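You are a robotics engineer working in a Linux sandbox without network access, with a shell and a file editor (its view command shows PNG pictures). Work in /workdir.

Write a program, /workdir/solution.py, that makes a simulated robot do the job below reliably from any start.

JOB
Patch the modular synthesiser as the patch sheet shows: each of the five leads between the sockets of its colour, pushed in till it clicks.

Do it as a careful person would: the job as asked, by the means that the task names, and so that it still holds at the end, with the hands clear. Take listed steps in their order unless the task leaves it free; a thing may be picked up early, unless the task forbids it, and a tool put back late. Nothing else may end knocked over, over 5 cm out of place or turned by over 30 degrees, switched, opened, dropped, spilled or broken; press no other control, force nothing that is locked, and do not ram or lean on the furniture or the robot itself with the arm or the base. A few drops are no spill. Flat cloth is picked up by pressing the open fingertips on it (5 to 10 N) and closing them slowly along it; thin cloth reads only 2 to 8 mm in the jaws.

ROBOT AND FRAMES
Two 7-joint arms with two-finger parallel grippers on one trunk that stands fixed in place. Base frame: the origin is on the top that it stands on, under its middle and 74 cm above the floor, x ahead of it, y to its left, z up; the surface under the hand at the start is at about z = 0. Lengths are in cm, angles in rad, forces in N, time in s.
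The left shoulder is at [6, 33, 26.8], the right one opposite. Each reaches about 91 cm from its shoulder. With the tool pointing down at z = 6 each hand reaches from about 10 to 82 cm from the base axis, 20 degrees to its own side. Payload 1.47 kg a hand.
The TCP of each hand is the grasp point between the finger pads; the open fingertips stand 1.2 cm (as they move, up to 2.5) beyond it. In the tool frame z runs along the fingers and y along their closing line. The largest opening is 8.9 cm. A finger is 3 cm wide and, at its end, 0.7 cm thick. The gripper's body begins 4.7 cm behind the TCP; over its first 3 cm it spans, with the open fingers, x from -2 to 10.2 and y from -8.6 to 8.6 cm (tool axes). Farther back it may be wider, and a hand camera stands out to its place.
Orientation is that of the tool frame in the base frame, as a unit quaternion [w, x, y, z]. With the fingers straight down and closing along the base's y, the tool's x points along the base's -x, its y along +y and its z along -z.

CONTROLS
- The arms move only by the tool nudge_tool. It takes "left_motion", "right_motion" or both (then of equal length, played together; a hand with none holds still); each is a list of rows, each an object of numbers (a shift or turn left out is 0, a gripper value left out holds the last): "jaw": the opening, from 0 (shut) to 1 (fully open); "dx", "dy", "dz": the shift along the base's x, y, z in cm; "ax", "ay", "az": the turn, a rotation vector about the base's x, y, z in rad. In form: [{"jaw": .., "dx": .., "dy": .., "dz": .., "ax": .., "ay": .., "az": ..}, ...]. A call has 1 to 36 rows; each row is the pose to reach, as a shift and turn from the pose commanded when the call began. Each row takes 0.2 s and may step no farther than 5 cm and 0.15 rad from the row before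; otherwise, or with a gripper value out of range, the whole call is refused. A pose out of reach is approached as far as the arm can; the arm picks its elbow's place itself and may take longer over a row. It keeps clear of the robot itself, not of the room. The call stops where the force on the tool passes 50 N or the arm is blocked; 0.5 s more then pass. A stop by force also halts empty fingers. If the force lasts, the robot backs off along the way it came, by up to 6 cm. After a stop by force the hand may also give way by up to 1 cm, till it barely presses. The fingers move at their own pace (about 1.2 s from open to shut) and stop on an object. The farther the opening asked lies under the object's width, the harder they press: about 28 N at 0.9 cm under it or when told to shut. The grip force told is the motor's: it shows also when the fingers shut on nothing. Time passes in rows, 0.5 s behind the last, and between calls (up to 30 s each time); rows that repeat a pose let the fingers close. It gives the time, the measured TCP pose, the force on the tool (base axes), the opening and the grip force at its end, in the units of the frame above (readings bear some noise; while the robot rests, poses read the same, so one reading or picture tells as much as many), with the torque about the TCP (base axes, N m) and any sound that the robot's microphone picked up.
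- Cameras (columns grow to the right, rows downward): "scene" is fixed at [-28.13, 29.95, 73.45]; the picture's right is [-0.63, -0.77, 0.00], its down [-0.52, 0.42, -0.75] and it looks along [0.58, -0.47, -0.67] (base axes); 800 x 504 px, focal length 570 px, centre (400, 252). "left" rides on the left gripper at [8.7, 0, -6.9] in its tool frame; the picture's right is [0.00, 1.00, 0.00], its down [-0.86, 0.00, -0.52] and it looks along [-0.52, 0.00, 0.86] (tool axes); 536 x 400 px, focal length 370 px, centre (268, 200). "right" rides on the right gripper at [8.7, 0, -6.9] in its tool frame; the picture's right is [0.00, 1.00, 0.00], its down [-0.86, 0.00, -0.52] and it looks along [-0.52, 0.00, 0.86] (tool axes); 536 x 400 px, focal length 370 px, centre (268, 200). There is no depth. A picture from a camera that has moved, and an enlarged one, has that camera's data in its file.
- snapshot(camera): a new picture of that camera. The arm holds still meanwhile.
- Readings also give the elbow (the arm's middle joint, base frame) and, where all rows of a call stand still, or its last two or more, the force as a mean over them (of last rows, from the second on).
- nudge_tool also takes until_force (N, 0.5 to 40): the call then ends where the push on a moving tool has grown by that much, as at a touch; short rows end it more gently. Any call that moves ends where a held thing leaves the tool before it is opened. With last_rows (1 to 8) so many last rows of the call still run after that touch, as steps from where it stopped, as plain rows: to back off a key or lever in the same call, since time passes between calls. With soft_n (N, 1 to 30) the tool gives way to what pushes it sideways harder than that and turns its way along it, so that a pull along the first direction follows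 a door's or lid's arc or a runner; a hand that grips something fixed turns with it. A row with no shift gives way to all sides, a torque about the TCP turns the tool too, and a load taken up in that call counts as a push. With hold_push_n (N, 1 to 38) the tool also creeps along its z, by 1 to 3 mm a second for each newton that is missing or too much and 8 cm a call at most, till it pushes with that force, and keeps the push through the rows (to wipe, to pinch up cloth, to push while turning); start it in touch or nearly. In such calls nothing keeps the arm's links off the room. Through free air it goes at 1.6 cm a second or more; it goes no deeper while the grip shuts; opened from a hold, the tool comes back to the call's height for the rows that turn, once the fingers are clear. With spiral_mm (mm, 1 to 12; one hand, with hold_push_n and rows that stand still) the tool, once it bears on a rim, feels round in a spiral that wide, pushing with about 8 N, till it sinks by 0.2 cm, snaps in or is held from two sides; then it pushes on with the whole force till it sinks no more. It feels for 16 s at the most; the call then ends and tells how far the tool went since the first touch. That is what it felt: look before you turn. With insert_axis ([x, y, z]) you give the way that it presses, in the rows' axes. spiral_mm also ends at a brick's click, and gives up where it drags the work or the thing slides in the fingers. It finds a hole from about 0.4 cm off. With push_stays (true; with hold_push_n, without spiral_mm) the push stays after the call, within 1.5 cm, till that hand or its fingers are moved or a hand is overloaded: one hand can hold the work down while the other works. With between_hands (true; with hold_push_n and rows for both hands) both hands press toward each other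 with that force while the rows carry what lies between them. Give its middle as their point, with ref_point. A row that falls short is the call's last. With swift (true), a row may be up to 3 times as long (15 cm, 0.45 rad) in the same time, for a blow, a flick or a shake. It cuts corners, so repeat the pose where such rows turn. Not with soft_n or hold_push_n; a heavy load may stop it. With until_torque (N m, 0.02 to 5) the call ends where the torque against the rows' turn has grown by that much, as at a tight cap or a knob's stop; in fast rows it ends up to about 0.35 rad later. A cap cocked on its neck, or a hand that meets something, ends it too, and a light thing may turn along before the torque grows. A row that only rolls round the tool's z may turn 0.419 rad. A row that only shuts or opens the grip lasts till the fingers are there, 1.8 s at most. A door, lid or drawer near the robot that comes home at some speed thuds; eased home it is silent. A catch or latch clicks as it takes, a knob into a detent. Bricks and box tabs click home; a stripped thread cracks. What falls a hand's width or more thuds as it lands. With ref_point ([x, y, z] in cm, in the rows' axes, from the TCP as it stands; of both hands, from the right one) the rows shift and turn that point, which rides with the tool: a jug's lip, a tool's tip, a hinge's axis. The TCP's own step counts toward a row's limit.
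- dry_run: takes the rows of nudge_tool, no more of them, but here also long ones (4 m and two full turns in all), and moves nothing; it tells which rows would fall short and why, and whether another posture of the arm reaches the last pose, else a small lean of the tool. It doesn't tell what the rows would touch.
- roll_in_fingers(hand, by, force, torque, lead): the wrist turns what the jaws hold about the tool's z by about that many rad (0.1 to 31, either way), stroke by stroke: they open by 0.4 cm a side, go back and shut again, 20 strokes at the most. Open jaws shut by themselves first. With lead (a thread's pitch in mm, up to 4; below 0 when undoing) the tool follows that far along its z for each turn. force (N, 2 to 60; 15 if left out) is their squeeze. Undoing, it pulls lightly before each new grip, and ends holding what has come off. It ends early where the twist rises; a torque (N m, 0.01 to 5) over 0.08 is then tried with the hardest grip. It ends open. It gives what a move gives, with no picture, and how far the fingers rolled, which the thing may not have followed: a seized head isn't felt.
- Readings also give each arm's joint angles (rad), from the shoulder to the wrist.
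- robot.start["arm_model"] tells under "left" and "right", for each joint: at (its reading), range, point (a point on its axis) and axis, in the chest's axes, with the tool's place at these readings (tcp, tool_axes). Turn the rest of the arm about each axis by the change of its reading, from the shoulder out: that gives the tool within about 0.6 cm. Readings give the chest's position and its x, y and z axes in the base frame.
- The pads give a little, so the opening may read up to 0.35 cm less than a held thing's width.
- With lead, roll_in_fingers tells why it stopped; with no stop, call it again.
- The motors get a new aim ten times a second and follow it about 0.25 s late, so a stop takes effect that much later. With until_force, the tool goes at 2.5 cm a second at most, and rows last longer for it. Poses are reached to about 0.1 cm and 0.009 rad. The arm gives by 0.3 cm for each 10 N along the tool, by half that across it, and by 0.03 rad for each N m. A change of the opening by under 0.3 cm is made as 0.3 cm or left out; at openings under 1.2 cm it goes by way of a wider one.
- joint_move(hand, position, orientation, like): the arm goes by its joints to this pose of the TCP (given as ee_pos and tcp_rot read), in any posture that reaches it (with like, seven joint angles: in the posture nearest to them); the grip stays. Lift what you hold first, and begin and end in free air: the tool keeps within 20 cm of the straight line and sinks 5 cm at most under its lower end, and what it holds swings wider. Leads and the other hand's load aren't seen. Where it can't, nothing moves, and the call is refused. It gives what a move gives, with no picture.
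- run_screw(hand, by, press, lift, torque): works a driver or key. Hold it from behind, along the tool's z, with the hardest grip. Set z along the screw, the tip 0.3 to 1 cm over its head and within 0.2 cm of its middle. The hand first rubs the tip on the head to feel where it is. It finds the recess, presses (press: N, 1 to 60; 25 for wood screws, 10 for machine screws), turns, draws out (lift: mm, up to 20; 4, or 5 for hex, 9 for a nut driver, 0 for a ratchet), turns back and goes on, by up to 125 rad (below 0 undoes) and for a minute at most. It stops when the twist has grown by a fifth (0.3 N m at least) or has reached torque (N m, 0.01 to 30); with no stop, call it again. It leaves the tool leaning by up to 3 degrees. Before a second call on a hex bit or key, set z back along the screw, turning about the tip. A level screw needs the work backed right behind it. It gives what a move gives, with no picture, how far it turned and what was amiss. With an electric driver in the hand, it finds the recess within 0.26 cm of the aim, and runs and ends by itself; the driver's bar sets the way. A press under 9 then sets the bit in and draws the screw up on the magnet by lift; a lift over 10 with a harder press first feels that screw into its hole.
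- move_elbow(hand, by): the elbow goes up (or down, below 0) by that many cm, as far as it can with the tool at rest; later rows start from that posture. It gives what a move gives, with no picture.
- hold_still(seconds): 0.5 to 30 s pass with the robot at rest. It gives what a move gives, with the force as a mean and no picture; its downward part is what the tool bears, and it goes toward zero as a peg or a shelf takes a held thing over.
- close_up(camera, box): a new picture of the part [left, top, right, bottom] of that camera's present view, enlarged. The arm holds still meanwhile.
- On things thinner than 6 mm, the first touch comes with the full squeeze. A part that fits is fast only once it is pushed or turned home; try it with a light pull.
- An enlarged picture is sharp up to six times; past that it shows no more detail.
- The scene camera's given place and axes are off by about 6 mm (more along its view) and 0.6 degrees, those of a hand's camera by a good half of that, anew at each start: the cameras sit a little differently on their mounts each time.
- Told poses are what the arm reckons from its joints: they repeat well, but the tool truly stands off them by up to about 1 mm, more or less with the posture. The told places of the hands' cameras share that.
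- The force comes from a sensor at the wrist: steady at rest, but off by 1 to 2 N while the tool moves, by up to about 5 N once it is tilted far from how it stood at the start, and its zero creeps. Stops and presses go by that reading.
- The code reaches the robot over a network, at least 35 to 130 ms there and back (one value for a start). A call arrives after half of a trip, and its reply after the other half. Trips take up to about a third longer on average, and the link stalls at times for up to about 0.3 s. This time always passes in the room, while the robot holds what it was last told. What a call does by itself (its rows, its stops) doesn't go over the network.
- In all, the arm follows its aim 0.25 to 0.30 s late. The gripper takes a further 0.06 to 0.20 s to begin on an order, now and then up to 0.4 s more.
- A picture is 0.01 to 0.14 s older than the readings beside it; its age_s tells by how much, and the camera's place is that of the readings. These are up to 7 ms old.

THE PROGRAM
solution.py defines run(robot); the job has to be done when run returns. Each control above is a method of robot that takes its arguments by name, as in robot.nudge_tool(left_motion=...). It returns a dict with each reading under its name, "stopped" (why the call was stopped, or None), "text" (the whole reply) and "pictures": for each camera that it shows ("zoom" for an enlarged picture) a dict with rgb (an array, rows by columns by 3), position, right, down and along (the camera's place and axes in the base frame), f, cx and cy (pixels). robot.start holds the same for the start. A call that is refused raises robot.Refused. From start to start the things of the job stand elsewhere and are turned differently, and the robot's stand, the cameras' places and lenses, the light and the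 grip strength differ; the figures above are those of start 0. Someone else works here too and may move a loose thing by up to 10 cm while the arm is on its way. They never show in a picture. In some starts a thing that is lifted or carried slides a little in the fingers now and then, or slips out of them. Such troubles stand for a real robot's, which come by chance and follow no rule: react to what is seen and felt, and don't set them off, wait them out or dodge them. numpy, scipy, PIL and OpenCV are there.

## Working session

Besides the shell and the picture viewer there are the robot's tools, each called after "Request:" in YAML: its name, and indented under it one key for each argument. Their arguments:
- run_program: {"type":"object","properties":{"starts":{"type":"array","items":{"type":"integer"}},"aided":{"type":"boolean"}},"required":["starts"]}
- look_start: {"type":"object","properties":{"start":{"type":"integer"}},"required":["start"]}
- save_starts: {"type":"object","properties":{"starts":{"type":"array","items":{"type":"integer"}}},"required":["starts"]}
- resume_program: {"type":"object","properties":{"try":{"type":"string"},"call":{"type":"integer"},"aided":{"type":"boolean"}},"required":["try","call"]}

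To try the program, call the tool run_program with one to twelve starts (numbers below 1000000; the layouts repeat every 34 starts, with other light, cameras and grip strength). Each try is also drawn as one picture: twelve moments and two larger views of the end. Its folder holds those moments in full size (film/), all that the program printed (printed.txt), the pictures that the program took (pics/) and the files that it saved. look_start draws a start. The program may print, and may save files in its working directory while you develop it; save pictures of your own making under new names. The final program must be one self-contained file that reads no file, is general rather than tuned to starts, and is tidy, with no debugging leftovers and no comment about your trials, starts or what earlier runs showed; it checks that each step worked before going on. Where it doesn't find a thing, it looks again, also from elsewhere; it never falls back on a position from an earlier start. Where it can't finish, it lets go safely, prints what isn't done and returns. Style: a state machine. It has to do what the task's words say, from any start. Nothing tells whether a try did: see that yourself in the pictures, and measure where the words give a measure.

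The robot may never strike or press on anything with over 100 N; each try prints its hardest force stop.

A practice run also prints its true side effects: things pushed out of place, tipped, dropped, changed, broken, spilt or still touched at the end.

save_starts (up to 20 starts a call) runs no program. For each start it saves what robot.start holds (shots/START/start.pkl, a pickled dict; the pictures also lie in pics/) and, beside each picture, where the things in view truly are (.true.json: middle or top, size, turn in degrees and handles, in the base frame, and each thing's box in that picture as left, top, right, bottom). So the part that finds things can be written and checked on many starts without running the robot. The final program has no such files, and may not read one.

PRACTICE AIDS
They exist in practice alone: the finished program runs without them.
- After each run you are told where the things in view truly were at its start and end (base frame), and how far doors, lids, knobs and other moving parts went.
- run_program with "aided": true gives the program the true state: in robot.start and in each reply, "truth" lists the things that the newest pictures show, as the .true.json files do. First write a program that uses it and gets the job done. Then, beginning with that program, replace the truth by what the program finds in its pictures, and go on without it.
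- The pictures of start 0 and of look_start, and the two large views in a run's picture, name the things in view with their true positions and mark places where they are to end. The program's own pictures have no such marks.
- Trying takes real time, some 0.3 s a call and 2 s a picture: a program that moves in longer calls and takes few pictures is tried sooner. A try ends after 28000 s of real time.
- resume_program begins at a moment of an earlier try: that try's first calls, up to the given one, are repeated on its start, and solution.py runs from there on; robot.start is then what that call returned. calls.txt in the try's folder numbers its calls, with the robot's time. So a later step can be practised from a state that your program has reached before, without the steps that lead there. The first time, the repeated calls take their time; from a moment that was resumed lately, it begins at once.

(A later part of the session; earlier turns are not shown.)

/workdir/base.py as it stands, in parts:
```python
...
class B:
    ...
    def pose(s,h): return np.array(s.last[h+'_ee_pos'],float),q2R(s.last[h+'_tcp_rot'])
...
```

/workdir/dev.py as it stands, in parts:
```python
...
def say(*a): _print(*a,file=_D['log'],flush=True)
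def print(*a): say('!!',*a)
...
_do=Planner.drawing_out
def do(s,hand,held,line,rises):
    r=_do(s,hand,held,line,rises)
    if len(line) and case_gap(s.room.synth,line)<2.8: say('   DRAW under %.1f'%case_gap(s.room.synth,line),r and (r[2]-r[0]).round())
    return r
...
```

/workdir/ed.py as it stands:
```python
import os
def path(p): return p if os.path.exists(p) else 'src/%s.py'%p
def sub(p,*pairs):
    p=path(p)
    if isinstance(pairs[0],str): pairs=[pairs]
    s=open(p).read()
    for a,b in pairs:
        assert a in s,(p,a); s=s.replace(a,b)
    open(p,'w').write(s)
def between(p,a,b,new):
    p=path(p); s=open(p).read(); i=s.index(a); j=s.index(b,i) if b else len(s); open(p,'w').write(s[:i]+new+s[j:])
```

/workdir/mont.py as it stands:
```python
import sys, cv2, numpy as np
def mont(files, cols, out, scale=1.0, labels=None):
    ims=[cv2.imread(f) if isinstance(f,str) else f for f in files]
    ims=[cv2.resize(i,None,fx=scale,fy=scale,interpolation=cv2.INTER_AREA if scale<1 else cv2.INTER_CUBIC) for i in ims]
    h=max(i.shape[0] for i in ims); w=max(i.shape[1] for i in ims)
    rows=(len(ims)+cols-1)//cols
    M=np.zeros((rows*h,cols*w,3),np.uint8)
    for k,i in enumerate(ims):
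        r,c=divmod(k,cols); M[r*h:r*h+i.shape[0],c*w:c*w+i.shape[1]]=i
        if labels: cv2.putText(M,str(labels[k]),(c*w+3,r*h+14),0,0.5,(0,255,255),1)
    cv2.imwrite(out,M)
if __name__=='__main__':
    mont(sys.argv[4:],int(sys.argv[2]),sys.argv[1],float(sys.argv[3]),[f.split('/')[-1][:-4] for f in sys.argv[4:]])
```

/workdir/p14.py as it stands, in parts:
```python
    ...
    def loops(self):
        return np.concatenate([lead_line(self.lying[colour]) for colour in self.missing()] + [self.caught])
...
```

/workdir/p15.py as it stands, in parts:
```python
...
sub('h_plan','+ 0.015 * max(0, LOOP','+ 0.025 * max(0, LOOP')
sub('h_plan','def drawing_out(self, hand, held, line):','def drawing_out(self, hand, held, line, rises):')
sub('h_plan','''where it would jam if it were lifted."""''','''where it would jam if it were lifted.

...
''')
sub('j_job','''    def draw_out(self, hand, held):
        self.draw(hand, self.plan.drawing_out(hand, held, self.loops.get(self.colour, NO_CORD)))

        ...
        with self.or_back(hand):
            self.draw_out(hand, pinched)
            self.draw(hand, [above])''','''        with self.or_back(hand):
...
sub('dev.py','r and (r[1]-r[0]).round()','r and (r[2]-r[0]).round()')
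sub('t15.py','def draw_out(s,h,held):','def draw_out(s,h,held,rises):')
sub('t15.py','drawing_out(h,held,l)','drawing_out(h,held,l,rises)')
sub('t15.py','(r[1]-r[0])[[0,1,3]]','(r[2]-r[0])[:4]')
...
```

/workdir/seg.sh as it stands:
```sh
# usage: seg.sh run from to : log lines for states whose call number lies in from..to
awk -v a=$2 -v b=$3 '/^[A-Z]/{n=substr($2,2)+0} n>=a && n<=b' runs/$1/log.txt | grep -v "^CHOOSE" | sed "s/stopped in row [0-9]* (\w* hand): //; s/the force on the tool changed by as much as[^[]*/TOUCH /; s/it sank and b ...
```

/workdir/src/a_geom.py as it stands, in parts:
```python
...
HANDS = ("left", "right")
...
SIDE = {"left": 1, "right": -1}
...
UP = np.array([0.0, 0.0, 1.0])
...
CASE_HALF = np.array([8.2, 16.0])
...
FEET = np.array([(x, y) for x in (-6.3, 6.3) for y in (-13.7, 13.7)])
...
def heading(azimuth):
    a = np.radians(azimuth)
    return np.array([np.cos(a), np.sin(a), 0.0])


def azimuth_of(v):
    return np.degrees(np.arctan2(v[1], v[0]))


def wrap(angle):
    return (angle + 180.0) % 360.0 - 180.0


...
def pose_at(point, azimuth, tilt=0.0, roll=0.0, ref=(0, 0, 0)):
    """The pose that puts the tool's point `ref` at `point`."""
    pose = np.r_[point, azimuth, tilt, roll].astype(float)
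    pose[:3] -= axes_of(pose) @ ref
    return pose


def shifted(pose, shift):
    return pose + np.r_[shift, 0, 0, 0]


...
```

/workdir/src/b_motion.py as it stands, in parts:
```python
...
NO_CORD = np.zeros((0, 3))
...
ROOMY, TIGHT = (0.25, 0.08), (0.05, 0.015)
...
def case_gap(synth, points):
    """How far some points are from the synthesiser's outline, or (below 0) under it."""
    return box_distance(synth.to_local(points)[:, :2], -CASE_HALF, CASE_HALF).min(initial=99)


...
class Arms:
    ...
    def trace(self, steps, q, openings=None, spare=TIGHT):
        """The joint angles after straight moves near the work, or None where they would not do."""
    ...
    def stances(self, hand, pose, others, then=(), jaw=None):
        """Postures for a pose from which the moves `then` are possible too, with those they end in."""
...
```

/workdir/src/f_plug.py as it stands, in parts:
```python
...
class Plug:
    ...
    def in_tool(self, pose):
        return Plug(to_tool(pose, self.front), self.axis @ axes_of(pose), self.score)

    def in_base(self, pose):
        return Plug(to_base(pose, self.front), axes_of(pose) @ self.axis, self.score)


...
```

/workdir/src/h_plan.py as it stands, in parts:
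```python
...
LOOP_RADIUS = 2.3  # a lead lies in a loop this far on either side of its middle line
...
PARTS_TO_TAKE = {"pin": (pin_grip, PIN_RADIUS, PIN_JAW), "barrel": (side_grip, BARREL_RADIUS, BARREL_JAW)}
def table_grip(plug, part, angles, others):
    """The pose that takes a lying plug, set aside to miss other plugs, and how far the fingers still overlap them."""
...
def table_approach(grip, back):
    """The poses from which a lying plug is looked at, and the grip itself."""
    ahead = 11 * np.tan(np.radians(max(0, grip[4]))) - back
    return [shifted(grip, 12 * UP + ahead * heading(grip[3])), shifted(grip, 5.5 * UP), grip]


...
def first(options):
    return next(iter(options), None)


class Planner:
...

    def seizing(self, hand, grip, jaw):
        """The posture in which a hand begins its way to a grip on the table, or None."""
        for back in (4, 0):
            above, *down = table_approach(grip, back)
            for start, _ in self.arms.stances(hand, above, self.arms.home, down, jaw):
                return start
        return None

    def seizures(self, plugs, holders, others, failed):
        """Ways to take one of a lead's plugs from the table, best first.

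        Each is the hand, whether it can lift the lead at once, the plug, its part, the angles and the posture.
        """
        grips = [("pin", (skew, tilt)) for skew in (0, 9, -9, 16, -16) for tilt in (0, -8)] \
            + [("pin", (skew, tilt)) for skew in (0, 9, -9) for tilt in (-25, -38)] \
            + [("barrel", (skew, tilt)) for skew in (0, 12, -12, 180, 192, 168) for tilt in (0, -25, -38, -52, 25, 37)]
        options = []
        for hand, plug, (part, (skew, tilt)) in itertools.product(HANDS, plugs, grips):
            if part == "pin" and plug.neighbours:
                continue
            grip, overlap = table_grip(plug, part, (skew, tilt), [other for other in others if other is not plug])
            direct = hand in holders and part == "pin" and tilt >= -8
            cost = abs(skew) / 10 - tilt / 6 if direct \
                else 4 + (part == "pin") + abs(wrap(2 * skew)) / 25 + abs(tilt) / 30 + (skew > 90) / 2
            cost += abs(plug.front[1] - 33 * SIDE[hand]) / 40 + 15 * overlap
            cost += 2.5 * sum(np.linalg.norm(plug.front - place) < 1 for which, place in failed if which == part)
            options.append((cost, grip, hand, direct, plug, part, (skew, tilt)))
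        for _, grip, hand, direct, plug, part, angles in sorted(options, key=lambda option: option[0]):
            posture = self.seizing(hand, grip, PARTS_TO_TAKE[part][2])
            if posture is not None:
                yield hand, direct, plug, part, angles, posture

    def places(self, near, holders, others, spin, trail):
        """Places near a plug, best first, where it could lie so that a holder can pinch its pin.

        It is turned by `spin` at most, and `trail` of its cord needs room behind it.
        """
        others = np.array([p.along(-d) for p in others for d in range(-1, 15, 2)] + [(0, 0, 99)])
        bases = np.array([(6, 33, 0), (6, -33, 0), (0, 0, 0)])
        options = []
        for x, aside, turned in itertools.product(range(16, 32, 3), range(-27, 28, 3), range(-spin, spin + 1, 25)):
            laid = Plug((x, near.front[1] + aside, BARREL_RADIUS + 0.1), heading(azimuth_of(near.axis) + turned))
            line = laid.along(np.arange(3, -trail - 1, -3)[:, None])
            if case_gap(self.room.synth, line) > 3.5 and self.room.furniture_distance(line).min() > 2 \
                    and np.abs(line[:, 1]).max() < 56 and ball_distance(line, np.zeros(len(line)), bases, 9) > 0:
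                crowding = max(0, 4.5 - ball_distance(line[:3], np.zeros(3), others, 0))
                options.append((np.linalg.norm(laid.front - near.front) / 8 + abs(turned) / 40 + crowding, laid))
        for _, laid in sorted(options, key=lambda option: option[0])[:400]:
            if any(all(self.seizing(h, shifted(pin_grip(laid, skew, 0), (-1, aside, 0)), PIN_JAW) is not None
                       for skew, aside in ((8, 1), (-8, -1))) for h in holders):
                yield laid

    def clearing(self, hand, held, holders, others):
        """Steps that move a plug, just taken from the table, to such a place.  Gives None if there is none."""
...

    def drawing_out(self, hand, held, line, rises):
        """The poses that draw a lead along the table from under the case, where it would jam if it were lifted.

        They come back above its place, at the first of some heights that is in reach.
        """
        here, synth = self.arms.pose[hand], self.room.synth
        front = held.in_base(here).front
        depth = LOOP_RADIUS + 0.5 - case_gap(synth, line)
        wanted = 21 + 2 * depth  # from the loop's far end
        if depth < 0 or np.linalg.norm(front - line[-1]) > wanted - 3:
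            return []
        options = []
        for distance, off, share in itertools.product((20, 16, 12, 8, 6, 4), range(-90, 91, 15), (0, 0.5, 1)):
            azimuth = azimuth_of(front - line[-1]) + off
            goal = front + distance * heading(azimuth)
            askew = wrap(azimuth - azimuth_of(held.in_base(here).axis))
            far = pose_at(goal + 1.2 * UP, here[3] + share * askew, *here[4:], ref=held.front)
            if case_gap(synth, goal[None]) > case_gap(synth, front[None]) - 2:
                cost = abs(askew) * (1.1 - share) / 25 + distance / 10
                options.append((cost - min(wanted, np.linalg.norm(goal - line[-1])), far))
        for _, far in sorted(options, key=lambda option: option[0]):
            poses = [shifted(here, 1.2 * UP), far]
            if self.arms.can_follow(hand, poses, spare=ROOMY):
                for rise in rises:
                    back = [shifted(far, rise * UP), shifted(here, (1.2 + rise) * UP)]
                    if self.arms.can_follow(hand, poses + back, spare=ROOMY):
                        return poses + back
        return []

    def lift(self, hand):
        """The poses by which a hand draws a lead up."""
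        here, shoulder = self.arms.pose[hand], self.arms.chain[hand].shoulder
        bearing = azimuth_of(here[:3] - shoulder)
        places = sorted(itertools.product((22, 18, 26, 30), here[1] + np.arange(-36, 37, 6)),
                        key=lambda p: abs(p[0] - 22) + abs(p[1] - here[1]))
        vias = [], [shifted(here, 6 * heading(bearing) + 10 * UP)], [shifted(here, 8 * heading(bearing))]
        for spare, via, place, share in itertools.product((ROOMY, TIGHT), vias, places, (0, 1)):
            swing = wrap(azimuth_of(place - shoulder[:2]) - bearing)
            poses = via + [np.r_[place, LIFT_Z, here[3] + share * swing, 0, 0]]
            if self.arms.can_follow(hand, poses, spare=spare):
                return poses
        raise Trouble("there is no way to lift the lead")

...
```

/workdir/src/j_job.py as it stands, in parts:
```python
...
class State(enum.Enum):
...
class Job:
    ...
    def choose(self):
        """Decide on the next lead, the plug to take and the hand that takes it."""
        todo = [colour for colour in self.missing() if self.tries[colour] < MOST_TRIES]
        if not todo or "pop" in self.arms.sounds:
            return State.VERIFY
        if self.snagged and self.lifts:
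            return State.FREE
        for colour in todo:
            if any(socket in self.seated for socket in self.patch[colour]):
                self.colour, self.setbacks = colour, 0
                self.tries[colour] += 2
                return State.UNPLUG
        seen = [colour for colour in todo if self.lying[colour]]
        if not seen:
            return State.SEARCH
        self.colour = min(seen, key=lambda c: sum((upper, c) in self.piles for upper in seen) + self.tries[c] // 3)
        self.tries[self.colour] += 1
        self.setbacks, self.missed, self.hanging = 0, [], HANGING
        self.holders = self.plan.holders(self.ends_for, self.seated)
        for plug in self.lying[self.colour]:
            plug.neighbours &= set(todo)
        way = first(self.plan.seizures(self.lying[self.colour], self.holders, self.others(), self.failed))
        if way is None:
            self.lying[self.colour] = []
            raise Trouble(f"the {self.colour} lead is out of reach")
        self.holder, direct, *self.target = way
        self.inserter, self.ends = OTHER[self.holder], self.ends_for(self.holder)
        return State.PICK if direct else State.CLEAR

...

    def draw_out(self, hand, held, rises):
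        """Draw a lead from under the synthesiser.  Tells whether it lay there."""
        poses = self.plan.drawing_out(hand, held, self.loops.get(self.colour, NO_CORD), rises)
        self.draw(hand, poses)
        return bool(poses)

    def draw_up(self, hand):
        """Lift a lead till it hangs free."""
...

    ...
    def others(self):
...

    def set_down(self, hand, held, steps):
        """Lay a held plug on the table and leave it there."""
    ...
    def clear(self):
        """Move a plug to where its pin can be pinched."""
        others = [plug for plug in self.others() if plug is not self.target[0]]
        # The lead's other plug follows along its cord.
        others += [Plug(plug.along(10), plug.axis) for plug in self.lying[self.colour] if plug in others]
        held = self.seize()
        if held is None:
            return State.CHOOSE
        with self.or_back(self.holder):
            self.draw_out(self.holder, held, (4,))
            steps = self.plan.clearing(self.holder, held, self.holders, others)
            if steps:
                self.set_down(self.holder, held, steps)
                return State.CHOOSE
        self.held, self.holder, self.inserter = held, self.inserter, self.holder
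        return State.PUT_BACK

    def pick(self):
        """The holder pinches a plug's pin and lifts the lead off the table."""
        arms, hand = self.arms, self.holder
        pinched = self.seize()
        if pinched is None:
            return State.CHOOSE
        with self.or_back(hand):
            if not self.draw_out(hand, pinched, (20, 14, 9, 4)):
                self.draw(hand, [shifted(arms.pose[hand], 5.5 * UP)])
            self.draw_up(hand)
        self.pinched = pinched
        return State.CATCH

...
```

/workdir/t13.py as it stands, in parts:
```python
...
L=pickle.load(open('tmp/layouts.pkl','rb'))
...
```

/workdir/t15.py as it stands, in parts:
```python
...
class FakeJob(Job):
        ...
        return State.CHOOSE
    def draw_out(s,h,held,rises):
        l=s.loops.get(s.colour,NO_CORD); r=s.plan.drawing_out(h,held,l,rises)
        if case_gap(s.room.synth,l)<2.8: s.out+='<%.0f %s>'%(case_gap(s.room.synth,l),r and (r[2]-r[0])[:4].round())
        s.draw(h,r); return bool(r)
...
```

```bash
cd /workdir && cat src/b_motion.py
```

```text
# ------------------------------------------------------------------- motion

SHEET_HALF, SHEET_DEPTH, SHEET_HEIGHT = 21.0, 10.6, 29.5
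SHEET_LEAN = np.radians(15.0)
# Boxes round what stands on either side of the work place, reckoned from the sheet's middle in y.
NEIGHBOURS = (((-20, -200, 0), (60, -57, 12)), ((27, -200, 0), (60, -56, 31)), ((-20, 58, 0), (60, 200, 3)))
NO_CORD = np.zeros((0, 3))
# What is kept to spare, in cm from things and in rad from the joints' limits: in planning ahead, and in the move itself.
ROOMY, TIGHT = (0.25, 0.08), (0.05, 0.015)
MAST = np.array([(0, 0, 2, 4.6), (0, 0, 6, 4.0)]
                + [(x, 0, 9.3, 3.0) for x in (5.2, 2, -2, -7)]
                + [(-0.27 * h, 0, 10 + h, 3.0) for h in range(4, 56, 5)]
                + [(-12, 0, 74, 9.0)])


def box_distance(points, low, high):
    beyond = np.maximum(np.asarray(low) - points, points - np.asarray(high))
    return np.linalg.norm(np.maximum(beyond, 0), axis=-1) + np.minimum(beyond.max(-1), 0)


def ball_distance(a, a_radii, b, b_radii):
    return (np.linalg.norm(a[:, None] - b[None], axis=-1) - a_radii[:, None] - b_radii).min()


def case_gap(synth, points):
    """How far some points are from the synthesiser's outline, or (below 0) under it."""
    return box_distance(synth.to_local(points)[:, :2], -CASE_HALF, CASE_HALF).min(initial=99)


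def anywhere(place):
    return True


class Room:
    """What the arms have to keep clear of."""

    def __init__(self):
        self.synth = None
        self.sheet = None
        self.cord_height = 0.0
        self.cord = NO_CORD

    def hides(self, eye, point):
        """Whether something that stands on the table is in the way of a look at a point."""
        points = point + np.linspace(0, 1, 60)[:, None] ** 2 * (eye - point)
        shoulders = np.array([(6, 33), (6, -33), (0, 0)])
        radii = np.where(points[:, 2:] < 3, [7.6, 7.6, 5.2], [5.5, 5.5, 3.5])
        hidden = (np.linalg.norm(points[:, None, :2] - shoulders, axis=-1) < radii).any(1)
        hidden &= points[:, 2] < 25
        hidden |= box_distance(self.synth.to_local(points), np.r_[-CASE_HALF, 0], np.r_[CASE_HALF, 5.1]) < 0
        if self.sheet is not None:
            hidden |= self.sheet_distance(points) <= 0
        return hidden.any()

    def sheet_distance(self, points):
        """The distance from the sheet and from the wall behind it."""
        if self.sheet is None:
            return np.minimum(box_distance(points, (35, -45, 0), (60, 35, 30)), 44 - points[:, 0])
        x, y, z = self.sheet.to_local(points).T
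        face = z * np.sin(SHEET_LEAN) - x * np.cos(SHEET_LEAN)
        outside = np.maximum(np.c_[face, np.abs(y) - SHEET_HALF, z - SHEET_HEIGHT], 0)
        behind, aside, _ = (points - self.sheet.origin).T
        return np.minimum(np.linalg.norm(outside, axis=1), SHEET_DEPTH - 0.5 - 0.04 * np.abs(aside) - behind)

    def furniture_distance(self, points):
        """The distance from all that stands round the work place."""
        middle = self.sheet or self.synth
        boxes = [box_distance(points - middle.origin * (0, 1, 0), *box) for box in NEIGHBOURS if middle]
        return np.min([self.sheet_distance(points)] + boxes, 0)

    def clearance(self, balls, working):
        """The least gap of one arm.  A working hand may come near its work."""
        points, radii = balls[MOVING], RADII[MOVING]
        gap = ball_distance(points, radii, MAST[:, :3], MAST[:, 3])
        gap = min(gap, (self.furniture_distance(points) - radii).min())
        if len(self.cord) and not working:
            gap = min(gap, ball_distance(points, radii, self.cord, 1.5))
        low = points[:, 2] - radii - (0.0 if working else 6.0)
        gap = min(gap, low[:-6].min() if working else low.min())
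        if self.synth is not None:
            local = self.synth.to_local(points)
            top = PANEL_Z - 0.4 if working else max(KNOB_Z, self.cord_height)
            case = box_distance(local, np.r_[-CASE_HALF, 0], np.r_[CASE_HALF, top])
            knobs = box_distance(local, (3.6, -13.4, 0), (5.2, 13.4, KNOB_Z))
            gap = min(gap, (np.minimum(case, knobs) - radii).min())
        return gap


class Arms:
    """Both arms: readings, checked straight moves and routes through free air."""

    def __init__(self, robot, room):
        self.robot, self.room = robot, room
        chest = np.array(robot.start["chest position"])
        self.chain = {h: Chain(robot.start["arm_model"][h], chest) for h in HANDS}
        self.pose = {h: np.array([0, 0, 0, 180.0, 0, 0]) for h in HANDS}
        self.q, self.width, self.force = {}, {}, {}
        self.random = np.random.default_rng(0)
        self.sounds = set()
        self.refused = {h: [] for h in HANDS}
        self._read(robot.start)
        self.home = {h: self.chain[h].posture(np.array([25, 50 * SIDE[h], 40, 45 * SIDE[h], 0, 0]), 0)
                     for h in HANDS}

    def _read(self, reply):
        for hand in HANDS:
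            w, x, y, z = reply[hand + "_tcp_rot"]
            axes = Rotation.from_quat([x, y, z, w]).as_matrix()
            self.pose[hand] = np.r_[reply[hand + "_ee_pos"], angles_of(axes, self.pose[hand][3])]
            self.q[hand] = np.array(reply[hand + "_joint angles"], float)
            self.width[hand] = reply[hand + "_grip_width"]
            self.force[hand] = np.array(reply[hand + "_wrist_force"], float)

    def call(self, control, **arguments):
        try:
            reply = getattr(self.robot, control)(**arguments)
        except self.robot.Refused as refusal:
            raise Trouble(f"{control} was refused: {refusal}")
        if "left_ee_pos" in reply:
            self._read(reply)
        self.sounds.update(re.findall(r"\w+", " ".join(re.findall(r"heard:(.*)", reply["text"]))))
        return reply

    # Foreseeing moves.

    def gap(self, q, working=False, openings=None, moving=HANDS):
        """The least gap of the moving arms to the room, themselves and the other arm."""
        openings = {**self.width, **(openings or {})}
        balls = {h: self.chain[h].balls(q[h], openings[h]) for h in q}
        gaps = []
        for hand, b in balls.items():
            if hand in moving:
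                gaps.append(self.room.clearance(b, working))
                gaps.append(ball_distance(b[FOREHAND], RADII[FOREHAND], b[TRUNK], RADII[TRUNK]) - 1.2)
        if len(balls) == 2:
            keep = slice(0, -8) if working else slice(None)
            left, right = balls["left"], balls["right"]
            gaps.append(ball_distance(left[keep], RADII[keep], right, RADII))
            gaps.append(ball_distance(left, RADII, right[keep], RADII[keep]))
            gaps.append(ball_distance(left[ARM], RADII[ARM], right[ARM], RADII[ARM]) - 1.5)
            for a, b in ((left, right), (right, left)):  # the robot keeps this much from its upper arms
                gaps.append(ball_distance(a[FOREHAND], RADII[FOREHAND], b[TRUNK], RADII[TRUNK]) - 6.4)
        return min(gaps)

    def shuns(self, hand, q):
        """Whether a posture lies near one to which the arm has refused to go."""
        return any(np.abs(q - posture).max() < 0.15 for posture in self.refused[hand])

    def trace(self, steps, q, openings=None, spare=TIGHT):
        """The joint angles after straight moves near the work, or None where they would not do."""
        q = dict(q)
        for goals in steps:
            starts = {h: self.pose_of(h, q[h], goals[h][3]) for h in goals}
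            least = min(spare[0], self.gap(q, True, openings, goals) - 0.1)
            slack = {h: min(spare[1], self.chain[h].slack(q[h]) - 0.01) for h in goals}
            count = max(row_count(starts[h], goals[h], 4.0, 10.0) for h in goals)
            for i in range(1, count + 1):
                for hand in goals:
                    before = q[hand]
                    q[hand] = self.chain[hand].solve(starts[hand] + (goals[hand] - starts[hand]) * i / count, before)
                    if q[hand] is None or self.chain[hand].slack(q[hand]) < slack[hand] \
                            or np.abs(q[hand] - before).max() > 0.7:
                        return None
                if self.gap(q, True, openings, goals) < least:
                    return None
        return q

    def pose_of(self, hand, q, near):
        tcp, axes = self.chain[hand].forward(q)[:2]
        return np.r_[tcp, angles_of(axes, near)]

    def can_follow(self, hand, poses, jaw=None, spare=TIGHT):
        """Whether a hand can go straight through some poses from where it is."""
        return bool(self.trace([{hand: pose} for pose in poses], self.q, {hand: jaw or self.width[hand]}, spare))

    def stances(self, hand, pose, others, then=(), jaw=None):
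        """Postures for a pose from which the moves `then` are possible too, with those they end in."""
        openings = {hand: jaw or self.width[hand]}
        for swivel in (0, 0.7, -0.7):
            q = {**others, hand: self.chain[hand].posture(pose, swivel)}
            if q[hand] is not None and self.gap(q, True, openings, [hand]) > 1.0 and not self.shuns(hand, q[hand]):
                last = self.trace([{hand: p} for p in then], q, openings, ROOMY)
                if last:
                    yield q[hand], last[hand]

    def swings(self, hand, start, goal, margins, within):
        """Whether one arm can go from one posture straight to another through free air."""
        count = int(np.ceil((np.abs(goal - start) * (16, 16, 12, 12, 7, 7, 3)).max())) + 1
        shares = np.arange(1, count + 1) / count
        for share in np.r_[shares[2::3], shares[::3], shares[1::3]]:
            q = start + (goal - start) * share
            if self.shuns(hand, q) or not within(self.chain[hand].forward(q)[0]) \
                    or any(self.gap({**self.q, hand: q}, hard, moving=[hand]) < margins[hard] for hard in margins):
                return False
        return True

    def route(self, hand, goal, within):
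        """Postures that lead an arm to a posture, its tool keeping to places that `within` allows, or None."""
        start = self.q[hand]
        # A way that begins or ends among the cords still keeps off all that is hard.
        margins = {hard: min([1.5] + [self.gap({**self.q, hand: q}, hard, moving=[hand]) - 0.4 for q in (start, goal)])
                   for hard in (False, True)}
        if margins[True] <= margins[False]:
            del margins[True]
        if self.swings(hand, start, goal, margins, within):
            return [goal]
        trees = [[start]], [[goal]]
        for attempt in range(90):
            share = self.random.uniform(-0.1, 1.1, 7) if attempt > 1 else np.full(7, attempt)
            via = start + (goal - start) * share
            via[1:6] = (-0.8, 0, 2.0, 0, 1.85) + self.random.normal(0, min(0.3, 0.03 * attempt), 5)
            if attempt % 3 == 2:
                via[0] += self.random.normal(0, 0.6)
            if self.chain[hand].slack(via) < 0.1 or self.gap({**self.q, hand: via}, moving=[hand]) < 1.5:
                continue
            ways = []
            for tree in trees:
                near = sorted(tree, key=lambda way: np.abs(way[-1] - via)[:6].sum() + len(way))[:3]
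                ways.append(next((w + [via] for w in near if self.swings(hand, w[-1], via, margins, within)), None))
                if ways[-1]:
                    tree.append(ways[-1])
            if all(ways):
                return ways[0][1:] + ways[1][-2::-1]
        return None

    # Moving.

    def travel(self, hand, goal, then=(), jaw=None, within=anywhere):
        """Bring a hand through free air to a pose from which the moves `then` are possible.

        Tells whether there was a way.
        """
        return any(self.swing(hand, q, within) for q, _ in self.stances(hand, goal, self.q, then, jaw))

    def swing(self, hand, goal, within=anywhere):
        """Bring an arm through free air to a posture.  Tells whether there was a way."""
        for _ in range(3):
            way = None if self.shuns(hand, goal) else self.route(hand, goal, within)
            if way is None or all(self.swing_straight(hand, via) for via in way):
                return way is not None
        return False

    def swing_straight(self, hand, goal):
        """Turn the joints to a posture.  Tells whether the arm agreed to."""
        start = self.q[hand]
        count = int(np.ceil(np.abs(goal - start)[:6].max() / 1.0))
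        for i in range(1, count + 1):
            q = start + (goal - start) * i / count
            tcp, axes = self.chain[hand].forward(q)[:2]
            x, y, z, w = Rotation.from_matrix(axes).as_quat()
            try:
                reply = self.call("joint_move", hand=hand, position=tcp.tolist(),
                                  orientation=[w, x, y, z], like=q.tolist())
            except Trouble:
                self.refused[hand] += [p for p in (q, (q + self.q[hand]) / 2)
                                       if min(np.abs(p - safe).max() for safe in (self.q[hand], self.home[hand])) > 0.2]
                return False
            if reply["stopped"]:
                raise Trouble(reply["stopped"])
        return True

    def move(self, goals, jaw=None, step=4.0, rest=0, attempts=2, **options):
        """Move in a straight line.  Tells whether a touch that was felt for ended it."""
        goals = {h: np.r_[g[:3], self.pose[h][3] + wrap(g[3] - self.pose[h][3]), g[4:]]
                 for h, g in goals.items()}
        starts = {h: self.pose[h].copy() for h in goals}
        count = max(row_count(starts[h], goals[h], step, 7.5) for h in goals)
        shares = list(np.arange(1, count + 1) / count) + [1.0] * rest
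        for first in range(0, len(shares), 36):
            part = shares[first:first + 36]
            motion = {h + "_motion": self.rows(h, [starts[h] + (goals[h] - starts[h]) * s
                                                   for s in part], jaw) for h in goals}
            reply = self.call("nudge_tool", **motion, **options)
            if reply["stopped"]:
                if "until_force" in options and "left the tool" not in reply["stopped"]:
                    return True
                raise Trouble(reply["stopped"])
        for hand, goal in goals.items():
            if attempts and (np.linalg.norm(self.pose[hand][:3] - goal[:3]) > 0.5
                             or np.abs(wrap(self.pose[hand][3:] - goal[3:])).max() > 3):
                if attempts == 1:
                    raise Trouble(f"the {hand} hand fell short")
                return self.move(goals, jaw, step, rest, attempts - 1, **options)
        return False

    def rows(self, hand, poses, jaw=None):
        here = self.pose[hand]
        back = axes_of(here).T
        rows = []
        for pose in poses:
            values = np.r_[pose[:3] - here[:3], rotvec_of(axes_of(pose) @ back)]
            rows.append(dict(zip(("dx", "dy", "dz", "ax", "ay", "az"), map(float, values))))
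            if jaw is not None:
                rows[-1]["jaw"] = float(jaw / OPENING)
        return rows

    def grip(self, hand, opening):
        """Set the fingers and tell how far apart they came to rest."""
        self.call("nudge_tool", **{hand + "_motion": [{"jaw": float(min(1, opening / OPENING))}] * 3})
        return self.width[hand]

    def feel_for_hole(self, hand, width):
        """Press down gently and feel round, so many mm wide, till the tool sinks."""
        self.call("nudge_tool", **{hand + "_motion": [{}] * 5}, hold_push_n=10, spiral_mm=width, insert_axis=[0, 0, -1])

    def nudge(self, shifts, step=1.0):
        """Shift hands from where they were told to be, however a load bends them."""
        count = max(int(np.ceil(np.linalg.norm(shift) / step)) for shift in shifts.values())
        reply = self.call("nudge_tool", **{
            hand + "_motion": [dict(zip(("dx", "dy", "dz"), map(float, shift * share)))
                               for share in np.linspace(0, 1, max(1, count) + 1)[1:]]
            for hand, shift in shifts.items()})
        if reply["stopped"]:
            raise Trouble(reply["stopped"])

    def press(self, hand, zero, force, travel):
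        """Push down in small steps till it clicks home, giving way to what pushes the tool sideways.

        `zero` is the force read without a load.  It ends at a force, or after so much travel.
        """
        start, bent, pushing = self.pose[hand][:3], np.zeros(3), 0
        for _ in range(24):
            load = self.force[hand] - zero
            home = "snap" in self.sounds and pushing and load[2] > max(pushing, 16)
            if home or load[2] > force or start[2] - self.pose[hand][2] > travel:
                break
            step = np.r_[np.clip(0.012 * load[:2], -0.1, 0.1), -0.16 if load[2] < 15 else -0.1]
            pushing = "snap" in self.sounds and load[2] + 1.5
            self.nudge({hand: step})
            bent += step
        self.nudge({hand: self.pose[hand][:3] - start - bent})

    def carry(self, shift):
        """Lift what both hands hold a little, and set it down again aside."""
        lift = 1.6 * UP
        way = np.r_[np.linspace(0 * UP, lift, 5)[1:], np.linspace(lift, lift + shift, 9), [lift + shift],
                    shift + np.outer((0.7, 0.45, 0.25, 0.1, -0.05), lift)]
        rows = [dict(zip(("dx", "dy", "dz"), map(float, point))) for point in way]
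        reply = self.call("nudge_tool", left_motion=rows, right_motion=rows)
        if reply["stopped"]:
            raise Trouble(reply["stopped"])

    def at_home(self, hand):
        return np.abs(self.q[hand] - self.home[hand]).max() < 0.12

    def go_home(self, hand):
        if not self.at_home(hand) and not self.swing(hand, self.home[hand]):
            raise Trouble(f"the {hand} hand has no way back")

    def leave(self, hand, poses):
        """Go through poses that lead away from the work, as far as the arm gets."""
        for pose in poses:
            here = self.pose[hand]
            reachable = (here + (pose - here) * share for share in (1, 0.7, 0.4, 0.2))
            goal = next((p for p in reachable if self.can_follow(hand, [p])), None)
            if goal is not None:
                self.move({hand: goal}, step=1.5, attempts=0)


def row_count(start, goal, step, angle):
    change = goal - start
    spin = np.hypot(change[3], change[4]) + abs(change[5])
    return max(1, int(np.ceil(max(np.linalg.norm(change[:3]) / step, spin / angle))))
```

```bash
cd /workdir && cat > p17.py <<'EOF'
from ed import *
sub('h_plan',[
('''    def drawing_out(self, hand, held, line, rises):
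''','''    def drawing_out(self, hand, held, line):
'''),
('''        They come back above its place, at the first of some heights that is in reach.
''','''        They come back above its place, as high as is in reach.
'''),
('''                for rise in rises:
                    back = [shifted(far, rise * UP), shifted(here, (1.2 + rise) * UP)]
''','''                for early, rise in ((20, 20), (9, 20), (4, 20), (0, 20), (9, 14), (4, 14), (0, 14), (4, 9), (4, 4)):
                    back = [shifted(far, early * UP), shifted(here, (1.2 + rise) * UP)]
''')])
sub('j_job',[
('''    def draw_out(self, hand, held, rises):''','''    def draw_out(self, hand, held):'''),
('''self.loops.get(self.colour, NO_CORD), rises)''','''self.loops.get(self.colour, NO_CORD))'''),
('''            self.draw_out(self.holder, held, (4,))
            steps = self.plan.clearing(self.holder, held, self.holders, others)
            if steps:
                self.set_down(self.holder, held, steps)
                return State.CHOOSE
''','''            steps = not self.draw_out(self.holder, held) and self.plan.clearing(self.holder, held, self.holders, others)
            if steps:
                self.set_down(self.holder, held, steps)
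                return State.CHOOSE
            self.draw_up(self.holder)
'''),
('''self.draw_out(hand, pinched, (20, 14, 9, 4))''','''self.draw_out(hand, pinched)''')])
sub('t15.py',[('def draw_out(s,h,held,rises):','def draw_out(s,h,held):'),('drawing_out(h,held,l,rises)','drawing_out(h,held,l)'),("r and (r[2]-r[0])[:4].round())","r and np.r_[(r[2]-r[0])[:4].round(),(r[3]-r[0])[2].round()])")])
EOF
python p17.py; grep -n "drawing_out\|draw_out" -A6 dev.py | head -30; cat t13.py | head -12; (python t15.py "[2,4,11]" > tmp/o1.txt 2>&1 &) ; python t15.py "[32,31,12]" > tmp/o2.txt 2>&1; sleep 5; cat tmp/o1.txt tmp/o2.txt
```

```text
79:_do=Planner.drawing_out
80-def do(s,hand,held,line,rises):
81-    r=_do(s,hand,held,line,rises)
82-    if len(line) and case_gap(s.room.synth,line)<2.8: say('   DRAW under %.1f'%case_gap(s.room.synth,line),r and (r[2]-r[0]).round())
83-    return r
84:Planner.drawing_out=do
85-def missing(s):
86-    m=_missing(s); return sorted(m,key=lambda c:c not in getattr(s,'firsts',[])) if LEADS else m
87-def choose(s): return State.DONE if LEADS and len(s.seated)>=2*LEADS else _choose(s)
88-Job.free=free; Job.missing=missing; Job.choose=choose
89-def run(robot):
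90-    _D['log']=open('log.txt','w'); t0=_D['t0']=time.time()
from dv import *
L=pickle.load(open('tmp/layouts.pkl','rb'))
PATCH=dict(red=[0,1],yellow=[2,7],green=[4,8],blue=[3,6],white=[9,10])
class Fake:
    class Refused(Exception): pass
    def __init__(s,n): s.start=pickle.load(open(f'shots/{n}/start.pkl','rb'))
def setup(n):
    room=Room(); a=Arms(Fake(n),room); l=L[n]; room.synth=Frame(*l['synth']); room.sheet=Frame(*(l['sheet'] or (38,l['synth'][1],0)))
    return a,room,Planner(a,room),{c:[Plug(p+.9*heading(az),heading(az)) for p,az in ps] for c,ps in l['plugs'].items()}
if __name__=='__main__':
  for n in range(int(sys.argv[1]),34,2):
    a,room,P,plugs=setup(n); t=time.time(); out=[]; taken=[]
 2  FREE 1.12 [0.  4.4] 0.23 *wL0/-38^ wL *gR0/-25 gR *yL0/-38 yL *rR0/-25<2 [-12.   1.   4.  -4.]> rR<2 [  7. -15.  20.   0.]> *bL0/-25 bR | 711s 370c gap 0.1 cpu 47
 4  FREE 1.11 [2.2 3.8] 0.24 *wL0/-38 wL *gR0/-25 gR *yL0/-38<1 [-10.  -7.   4.   0.]>^ yL rR<2 [-12.  -0.  20.   0.]> *bL0/-25 bL0/-8 | 660s 348c gap 0.1 cpu 27
11  FREE 1.13 [ 0.  -4.4] 0.06 wL0/-8 *gR-12/-38^ gL yR<1 [-4. -0.  4. 21.]> rR *bL0/-25 bR | 638s 334c gap 0.2 cpu 50
32  FREE 1.12 [0.  4.4] 0.14 *wL0/-25 wL gR0/-8 yR<-3 [-4. -0.  4. 22.]> *rR0/-38 rR *bL0/37^ bL | 640s 337c gap 0.2 cpu 32
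31  FREE 1.05 [-1.3 -2.3] 0.11 wL9/-8 *gR^ gL yL<3 [-8. -4. 20. 27.]> *rR0/-25<2 []>^ rR *bL180/37 bR | 655s 340c gap 0.1 cpu 40
12  FREE 0.84 [1.3 2.3] 0.15 wL16/-8 *gR0/-38 gR yL rR9/0<-0 [-20.  -1.  20. -16.]> *bL0/-25<2 [ 10.  16.   4. -84.]>^ bR | 654s 334c gap 0.1 cpu 63Traceback (most recent call last):
  File "/workdir/p17.py", line 2, in <module>
    sub('h_plan',[
    ~~~^^^^^^^^^^^
    ('''    def drawing_out(self, hand, held, line, rises):
    ^^^^^^^^^^^^^^^^^^^^^^^^^^^^^^^^^^^^^^^^^^^^^^^^^^^^^^^
    ...<8 lines>...
                        back = [shifted(far, early * UP), shifted(here, (1.2 + rise) * UP)]
                        ^^^^^^^^^^^^^^^^^^^^^^^^^^^^^^^^^^^^^^^^^^^^^^^^^^^^^^^^^^^^^^^^^^^
    ''')])
    ^^^^^^
  File "/workdir/ed.py", line 7, in sub
    for a,b in pairs:
        ^^^
ValueError: too many values to unpack (expected 2)
```

```bash
cd /workdir && python - <<'EOF'
s=open('ed.py').read()
s=s.replace("    if isinstance(pairs[0],str): pairs=[pairs]\n","    if isinstance(pairs[0],str): pairs=[pairs]\n    elif isinstance(pairs[0],list): pairs=pairs[0]\n")
open('ed.py','w').write(s)
EOF
python p17.py && sed -i 's/def do(s,hand,held,line,rises)/def do(s,hand,held,line)/; s/_do(s,hand,held,line,rises)/_do(s,hand,held,line)/; s/r and (r\[2\]-r\[0\]).round())/r and ((r[2]-r[0]).round(),(r[3]-r[0]).round()[2]))/' dev.py && head -8 dv.py; (python t15.py "[2,11]" > tmp/o1.txt 2>&1 &) ; python t15.py "[32,4,31]" > tmp/o2.txt 2>&1; sleep 5; cat tmp/o1.txt tmp/o2.txt
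```

```text
import pickle,sys,time,glob,os,json
for _f in sorted(glob.glob('/workdir/src/[a-z]_*.py')): exec(compile(open(_f).read(),_f,'exec'))
from mont import mont
np.set_printoptions(precision=2,suppress=True,linewidth=170)
def load(f,mount=np.zeros(6)):
    d=pickle.load(open(f,'rb')); p=list(d['pictures'].values())[0]
    v=View(p,d.get('hand'),d.get('mount',mount),d.get('cast')); v.d=d; v.file=f; return v
def bgr(v): return np.clip(v.rgb if hasattr(v,'rgb') else v,0,255).astype(np.uint8)[...,::-1].copy()
 2  FREE 1.12 [0.  4.4] 0.23 *wL0/-38^ wL *gR0/-25 gR *yL0/-38 yL *rR0/-25<2 [-12.   1.  20.  -4.  20.]>^ rR-16/-8 *bL0/-25 bR | 711s 368c gap 0.1 cpu 49
11  FREE 1.13 [ 0.  -4.4] 0.06 wL0/-8 *gR-12/-38^ gL yR<1 [-4.  1.  0.  6. 14.]> rR *bL0/-25 bR | 638s 334c gap 0.2 cpu 49
32  FREE 1.12 [0.  4.4] 0.14 *wL0/-25 wL gR0/-8 yR<-3 [-4. -0.  4. 22. 14.]> *rR0/-38 rR *bL0/37^ bL | 640s 337c gap 0.2 cpu 34
 4  FREE 1.11 [2.2 3.8] 0.24 *wL0/-38 wL *gR0/-25 gR *yL0/-38<1 [-10.  -7.  20.   0.  20.]>^ yL rR<2 [-12.  -0.  20.   0.  20.]> *bL0/-25 bL0/-8 | 660s 348c gap 0.1 cpu 22
31  FREE 1.05 [-1.3 -2.3] 0.11 wL9/-8 *gR^ gL yL<3 [-8. -4. 20. 27. 20.]> *rR0/-25<2 []>^ rR *bL180/37 bR | 654s 339c gap 0.1 cpu 41
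```

```bash
cd /workdir && python - <<'EOF'
from t13 import *
for n in (11,17,32,2):
    l=L[n]; print(n,np.round(l['synth'],1),{c:[(np.round(p[:2]).tolist(),round(az)) for p,az in ps] for c,ps in l['plugs'].items() if c in('yellow','red')})
print(FEET,CASE_HALF)
EOF
bash seg.sh 037_start100 60 135 200; bash seg.sh 037_start66 60 135 200 | grep -v "^   \[" | head -30
```

```text
11 [26.8 -9.3  4. ] {'red': [([32.0, -35.0], 209), ([34.0, -39.0], 209)], 'yellow': [([12.0, 11.0], 157), ([10.0, 7.0], 156)]}
17 [ 23.3 -14.3   3. ] {'red': [([32.0, -35.0], 155), ([30.0, -38.0], 155)], 'yellow': [([13.0, 9.0], 147), ([10.0, 5.0], 145)]}
32 [25.8 -8.7 -7. ] {'red': [([18.0, -30.0], 196), ([19.0, -34.0], 196)], 'yellow': [([11.0, 10.0], 153), ([9.0, 6.0], 153)]}
2 [22.7  1.3  4. ] {'red': [([9.0, -11.0], 182), ([9.0, -15.0], 181)], 'yellow': [([17.0, 30.0], 202), ([18.0, 26.0], 202)]}
[[ -6.3 -13.7]
 [ -6.3  13.7]
 [  6.3 -13.7]
 [  6.3  13.7]] [ 8.2 16. ]
SEARCH #66 t=132 None left 
   [25.6  -4.93  0.  ] -6.411803518906417 set() {'red': [([18.0, -34.0],), ([17.0, -30.0],)], 'yellow': [([8.0, 7.0],), ([10.0, 11.0],)], 'green': [([23.0, -41.0],), ([25.0, -44.0],)], 'blue': [([7.0,
PICK #74 t=145 yellow right ['pin', (0, 0)]
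   #80 refine_lying 1.06 [10.07 10.6   0.59] [-0.89  0.45 -0.03] err [ 0.07 -0.01  0.02] tilt 88/90
   DRAW under -3.4 [-4. -0.  4. 21.  0.  0.]
   #89 TOUCH 'right', [12.25, 11.3, 16.85], [0.4, -0.1, -2.1], 0.31)] 
!! PICK: the yellow lead is caught
RECOVER #91 t=185 yellow right 
SEARCH #98 t=195 yellow right 
   [25.65 -5.09  0.  ] -6.37630157873728 set() {'red': [([18.0, -34.0],), ([17.0, -30.0],)], 'yellow': [([10.0, 10.0],), ([4.0, 7.0],)], 'green': [([25.0, -45.0],), ([23.0, -41.0],)], 'blue': [([9.0, 
PICK #126 t=245 yellow right ['pin', (0, 0)]
   #133 refine_lying 0.90 [10.36 10.34  0.54] [-0.91  0.42 -0.09] err [ 0.17 -0.04 -0.28] tilt 85/70
   DRAW under -2.2 [-4.  1.  4. 10.  0.  0.]
SEARCH #64 t=127 None left 
PICK #72 t=139 yellow right ['pin', (0, 0)]
   #79 refine_lying 1.06 [ 9.97 10.68  0.57] [-0.89  0.45 -0.03] err [-0.03  0.08 -0.  ] tilt 88/90
   DRAW under -3.1 [-4. -0.  4. 21.  0.  0.]
   #88 TOUCH 'right', [11.96, 11.43, 16.43], [2.1, -0.1, -3.6], 0.36)] 
   #89 TOUCH 'right', [8.93, 11.56, 6.01], [-0.2, -0.1, -0.2], 0.36)] 
!! PICK: the yellow lead is caught
RECOVER #90 t=178 yellow right 
SEARCH #99 t=191 yellow right 
CLEAR #132 t=248 yellow left ['barrel', (-12, -25)]
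   #137 refine_lying 1.02 [10.   13.91  0.53] [-0.57  0.82 -0.06] err [ 0.01 -0.03 -0.02] tilt 86/90
   DRAW under 0.5 [-16.  -1.   4.  35.   0.   0.]
```

```bash
cd /workdir && cat > p18.py <<'EOF'
from ed import *
between('h_plan','    def seizing(self','    def places(self','''    def seizing(self, hand, grip, jaw):
        """The postures in which a hand begins and ends its way to a grip on the table, or None."""
        ways = (table_approach(grip, back) for back in (4, 0))
        return first(postures for above, *down in ways
                     for postures in self.arms.stances(hand, above, self.arms.home, down, jaw))

    def seizures(self, plugs, holders, others, failed):
        """Grips on a lead's lying plugs, best first.

        Each is the pose, the hand, whether it can lift the lead at once, the plug, its part and the angles.
        """
        grips = [("pin", (skew, tilt)) for skew in (0, 9, -9, 16, -16) for tilt in (0, -8)] \\
            + [("pin", (skew, tilt)) for skew in (0, 9, -9) for tilt in (-25, -38)] \\
            + [("barrel", (skew, tilt)) for skew in (0, 12, -12, 180, 192, 168) for tilt in (0, -25, -38, -52, 25, 37)]
        options = []
        for hand, plug, (part, (skew, tilt)) in itertools.product(HANDS, plugs, grips):
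            if part == "pin" and plug.neighbours:
                continue
            grip, overlap = table_grip(plug, part, (skew, tilt), [other for other in others if other is not plug])
            direct = hand in holders and part == "pin" and tilt >= -8
            cost = abs(skew) / 10 - tilt / 6 if direct \\
                else 4 + (part == "pin") + abs(wrap(2 * skew)) / 25 + abs(tilt) / 30 + (skew > 90) / 2
            cost += abs(plug.front[1] - 33 * SIDE[hand]) / 40 + 15 * overlap
            cost += 2.5 * sum(np.linalg.norm(plug.front - place) < 1 for which, place in failed if which == part)
            options.append((cost, grip, hand, direct, plug, part, (skew, tilt)))
        return [option[1:] for option in sorted(options, key=lambda option: option[0])]

    def seizure(self, grips, line):
        """The first of these grips that is in reach and draws the lead well out, with its first posture, or None."""
        short = {}
        for grip, hand, direct, plug, part, angles in grips:
            postures = (hand, plug) not in short and self.seizing(hand, grip, PARTS_TO_TAKE[part][2])
            if postures:
                way = hand, direct, plug, part, angles, postures[0]
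                q = {**self.arms.home, hand: postures[1]}
                short[hand, plug] = self.drawing_out(hand, plug.in_tool(grip), line, grip, q)[1], way
                if short[hand, plug][0] < 7:
                    return way
        return min(short.values(), key=lambda option: option[0], default=(0, None))[1]

''')
between('h_plan','    def drawing_out(self','    def lift(self','''    def drawing_out(self, hand, held, line, here, q):
        """The poses that draw a lead along the table from under the case, where it would jam if it were lifted.

        They come back above its place, as high as is in reach.  Also gives how much farther they had better go.
        """
        synth, front = self.room.synth, held.in_base(here).front
        depth = LOOP_RADIUS + 0.5 - case_gap(synth, line)
        wanted = 21 + 2 * depth  # from the loop's far end
        if depth < 0 or np.linalg.norm(front - line[-1]) > wanted - 3:
            return [], 0
        options = []
        for distance, off, share in itertools.product((20, 16, 12, 8, 6, 4), range(-90, 91, 15), (0, 0.5, 1)):
            azimuth = azimuth_of(front - line[-1]) + off
            goal = front + distance * heading(azimuth)
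            askew = wrap(azimuth - azimuth_of(held.in_base(here).axis))
            far = pose_at(goal + 1.2 * UP, here[3] + share * askew, *here[4:], ref=held.front)
            short = max(0, wanted - np.linalg.norm(goal - line[-1]))
            if case_gap(synth, goal[None]) > case_gap(synth, front[None]) - 2:
                options.append((short + abs(askew) * (1.1 - share) / 25 + distance / 10, short, far))
        for _, short, far in sorted(options, key=lambda option: option[0]):
            poses = [shifted(here, 1.2 * UP), far]
            drawn = self.arms.trace([{hand: pose} for pose in poses], q, {hand: 1.2}, ROOMY)
            for early, rise in ((20, 20), (9, 20), (4, 20), (0, 20), (9, 14), (4, 14), (0, 14), (4, 9), (4, 4)):
                back = [shifted(far, early * UP), shifted(here, (1.2 + rise) * UP)]
                if drawn and self.arms.trace([{hand: pose} for pose in back], drawn, {hand: 1.2}, ROOMY):
                    return poses + back, short
        return [], wanted - np.linalg.norm(front - line[-1])

''')
sub('j_job',[
('''        poses = self.plan.drawing_out(hand, held, self.loops.get(self.colour, NO_CORD))
''','''        line = self.loops.get(self.colour, NO_CORD)
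        poses, _ = self.plan.drawing_out(hand, held, line, self.arms.pose[hand], self.arms.q)
'''),
('''        way = first(self.plan.seizures(self.lying[self.colour], self.holders, self.others(), self.failed))
''','''        grips = self.plan.seizures(self.lying[self.colour], self.holders, self.others(), self.failed)
        way = self.plan.seizure(grips, self.loops.get(self.colour, NO_CORD))
''')])
sub('t15.py',[('r=s.plan.drawing_out(h,held,l)','r,sh=s.plan.drawing_out(h,held,l,s.arms.pose[h],s.arms.q)'),("(r[3]-r[0])[2].round()])","(r[3]-r[0])[2].round(),round(sh)])")])
between('dev.py','def do(s,hand','Planner.drawing_out=do','''def do(s,hand,held,line,here,q):
    r,sh=_do(s,hand,held,line,here,q)
    if len(line) and case_gap(s.room.synth,line)<2.8 and q is s.arms.q: say('   DRAW under %.1f short %.0f'%(case_gap(s.room.synth,line),sh),r and ((r[2]-r[0]).round()[:4],(r[3]-r[0]).round()[2]))
    return r,sh
''')
EOF
python p18.py; grep -n "class Plug" -A12 src/f_plug.py | head -20; grep -n "seizing" src/*.py;  (python t15.py "[2,11,12]" > tmp/o1.txt 2>&1 &) ; python t15.py "[32,17,31,3]" > tmp/o2.txt 2>&1; sleep 5; cat tmp/o1.txt tmp/o2.txt
```

```text
10:class Plug:
11-    """The middle of a plug barrel's front face, and the way its pin points."""
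12-
13-    def __init__(self, front, axis, score=0.0):
14-        self.front, self.axis, self.score = np.asarray(front, float), unit(axis), score
15-        self.neighbours = set()
16-
17-    def along(self, distance):
18-        return self.front + distance * self.axis
19-
20-    def balls(self):
21-        """The middles and radii of balls that cover it."""
22-        places = np.arange(-4.4, PIN_LENGTH, 0.4)
src/h_plan.py:185:    def seizing(self, hand, grip, jaw):
src/h_plan.py:216:            postures = (hand, plug) not in short and self.seizing(hand, grip, PARTS_TO_TAKE[part][2])
src/h_plan.py:241:            if any(all(self.seizing(h, shifted(pin_grip(laid, skew, 0), (-1, aside, 0)), PIN_JAW) is not None
 2  FREE 1.12 [0.  4.4] 0.23 *wL0/-38^ wL *gR0/-25 gR *yL0/-38 yL *rR0/-25<2 [-12.   1.  20.  -4.  20.   0.]>^ rR-16/-8 *bL0/-25 bR | 711s 368c gap 0.1 cpu 48
11  FREE 1.13 [ 0.  -4.4] 0.06 wL0/-8 *gR-12/-38^ gL yR<1 [-4.  1.  0.  6. 14.  6.]> rR *bL0/-25 bR | 638s 334c gap 0.2 cpu 50
12  FREE 0.84 [1.3 2.3] 0.15 wL16/-8 *gR0/-38 gR yL rR9/0<-0 [-6. -0. 20.  0. 20.  7.]> *bL0/-25<2 [  6.  19.  20. -69.  20.   0.]>^ bR | 652s 335c gap 0.1 cpu 67
32  FREE 1.12 [0.  4.4] 0.14 *wL0/-25 wL gR0/-8 yL-16/0<-3 [-19.   6.  20.  25.  20.   0.]> *rR0/-38 rR *bL0/37^ bL | 635s 328c gap 0.1 cpu 33
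17  FREE 0.49 [ 0.  -2.6] 0.04 *wL0/-25 wL *gR0/-25^ gL yR<1 [-5.  3.  0.  6. 20.  5.]> rR0/-8 *bL0/-38 bL | 650s 340c gap 0.1 cpu 27
31  FREE 1.05 [-1.3 -2.3] 0.11 wL9/-8 *gR^ gL yL<3 [-8. -4. 20. 27. 20.  1.]> *rR0/-25<2 []>^ rR *bL180/37 bR | 654s 339c gap 0.1 cpu 43
 3  *gR0/-38 gR yR9/-8 *rR0/-38<1 [-14.   8.  20.   0.  20.   0.]>^ rL-9/0 *bL0/-25^ bR | 596s 308c gap 0.1 cpu 73
```

```bash
cd /workdir && sed -i 's/{hand: 1.2}, ROOMY/{hand: 0.4}, ROOMY/' src/h_plan.py && grep -n "hand: 0.4}, ROOMY" src/h_plan.py && python t15.py "[12]"; sed -n '/def balls(self, q/,/^$/p' src/a_geom.py; grep -n "def hand_balls" -A10 src/a_geom.py
```

```text
290:            drawn = self.arms.trace([{hand: pose} for pose in poses], q, {hand: 0.4}, ROOMY)
293:                if drawn and self.arms.trace([{hand: pose} for pose in back], drawn, {hand: 0.4}, ROOMY):
12  FREE 0.84 [1.3 2.3] 0.15 wL16/-8 *gR0/-38 gR yL rR9/0<-0 [-20.  -1.  20. -16.  20.   0.]> *bL0/-25<2 [  6.  19.  20. -69.  20.   0.]>^ bR | 655s 335c gap 0.1 cpu 64
    def balls(self, q, opening):
        tcp, axes, _, _, turns, shifts = self.forward(q)
        link = ARM_BALLS[:, 0].astype(int)
        arm = np.einsum("nij,nj->ni", turns[link], ARM_BALLS[:, 1:4] + self.shoulder) + shifts[link]
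        hand = HAND_BALLS[:, :3] + np.outer(HAND_BALLS[:, 4], [0, opening, 0])
        return np.vstack([arm, tcp + hand @ axes.T])
152:def hand_balls(pose, opening):
153-    return to_base(pose, HAND_BALLS[:, :3] + np.outer(HAND_BALLS[:, 4], [0, opening, 0]))
154-
155-
156-class Chain:
157-    """The kinematics of one arm, solved the way its controller does."""
158-
159-    def __init__(self, model, chest):
160-        self.low, self.high = np.array(model["range"]).T
161-        self.low[3], self.high[3] = 0.55, 3.09  # the elbow is neither stretched nor fully folded
162-        self._set(np.array(model["point"]) + chest, np.array(model["axis"]),
```

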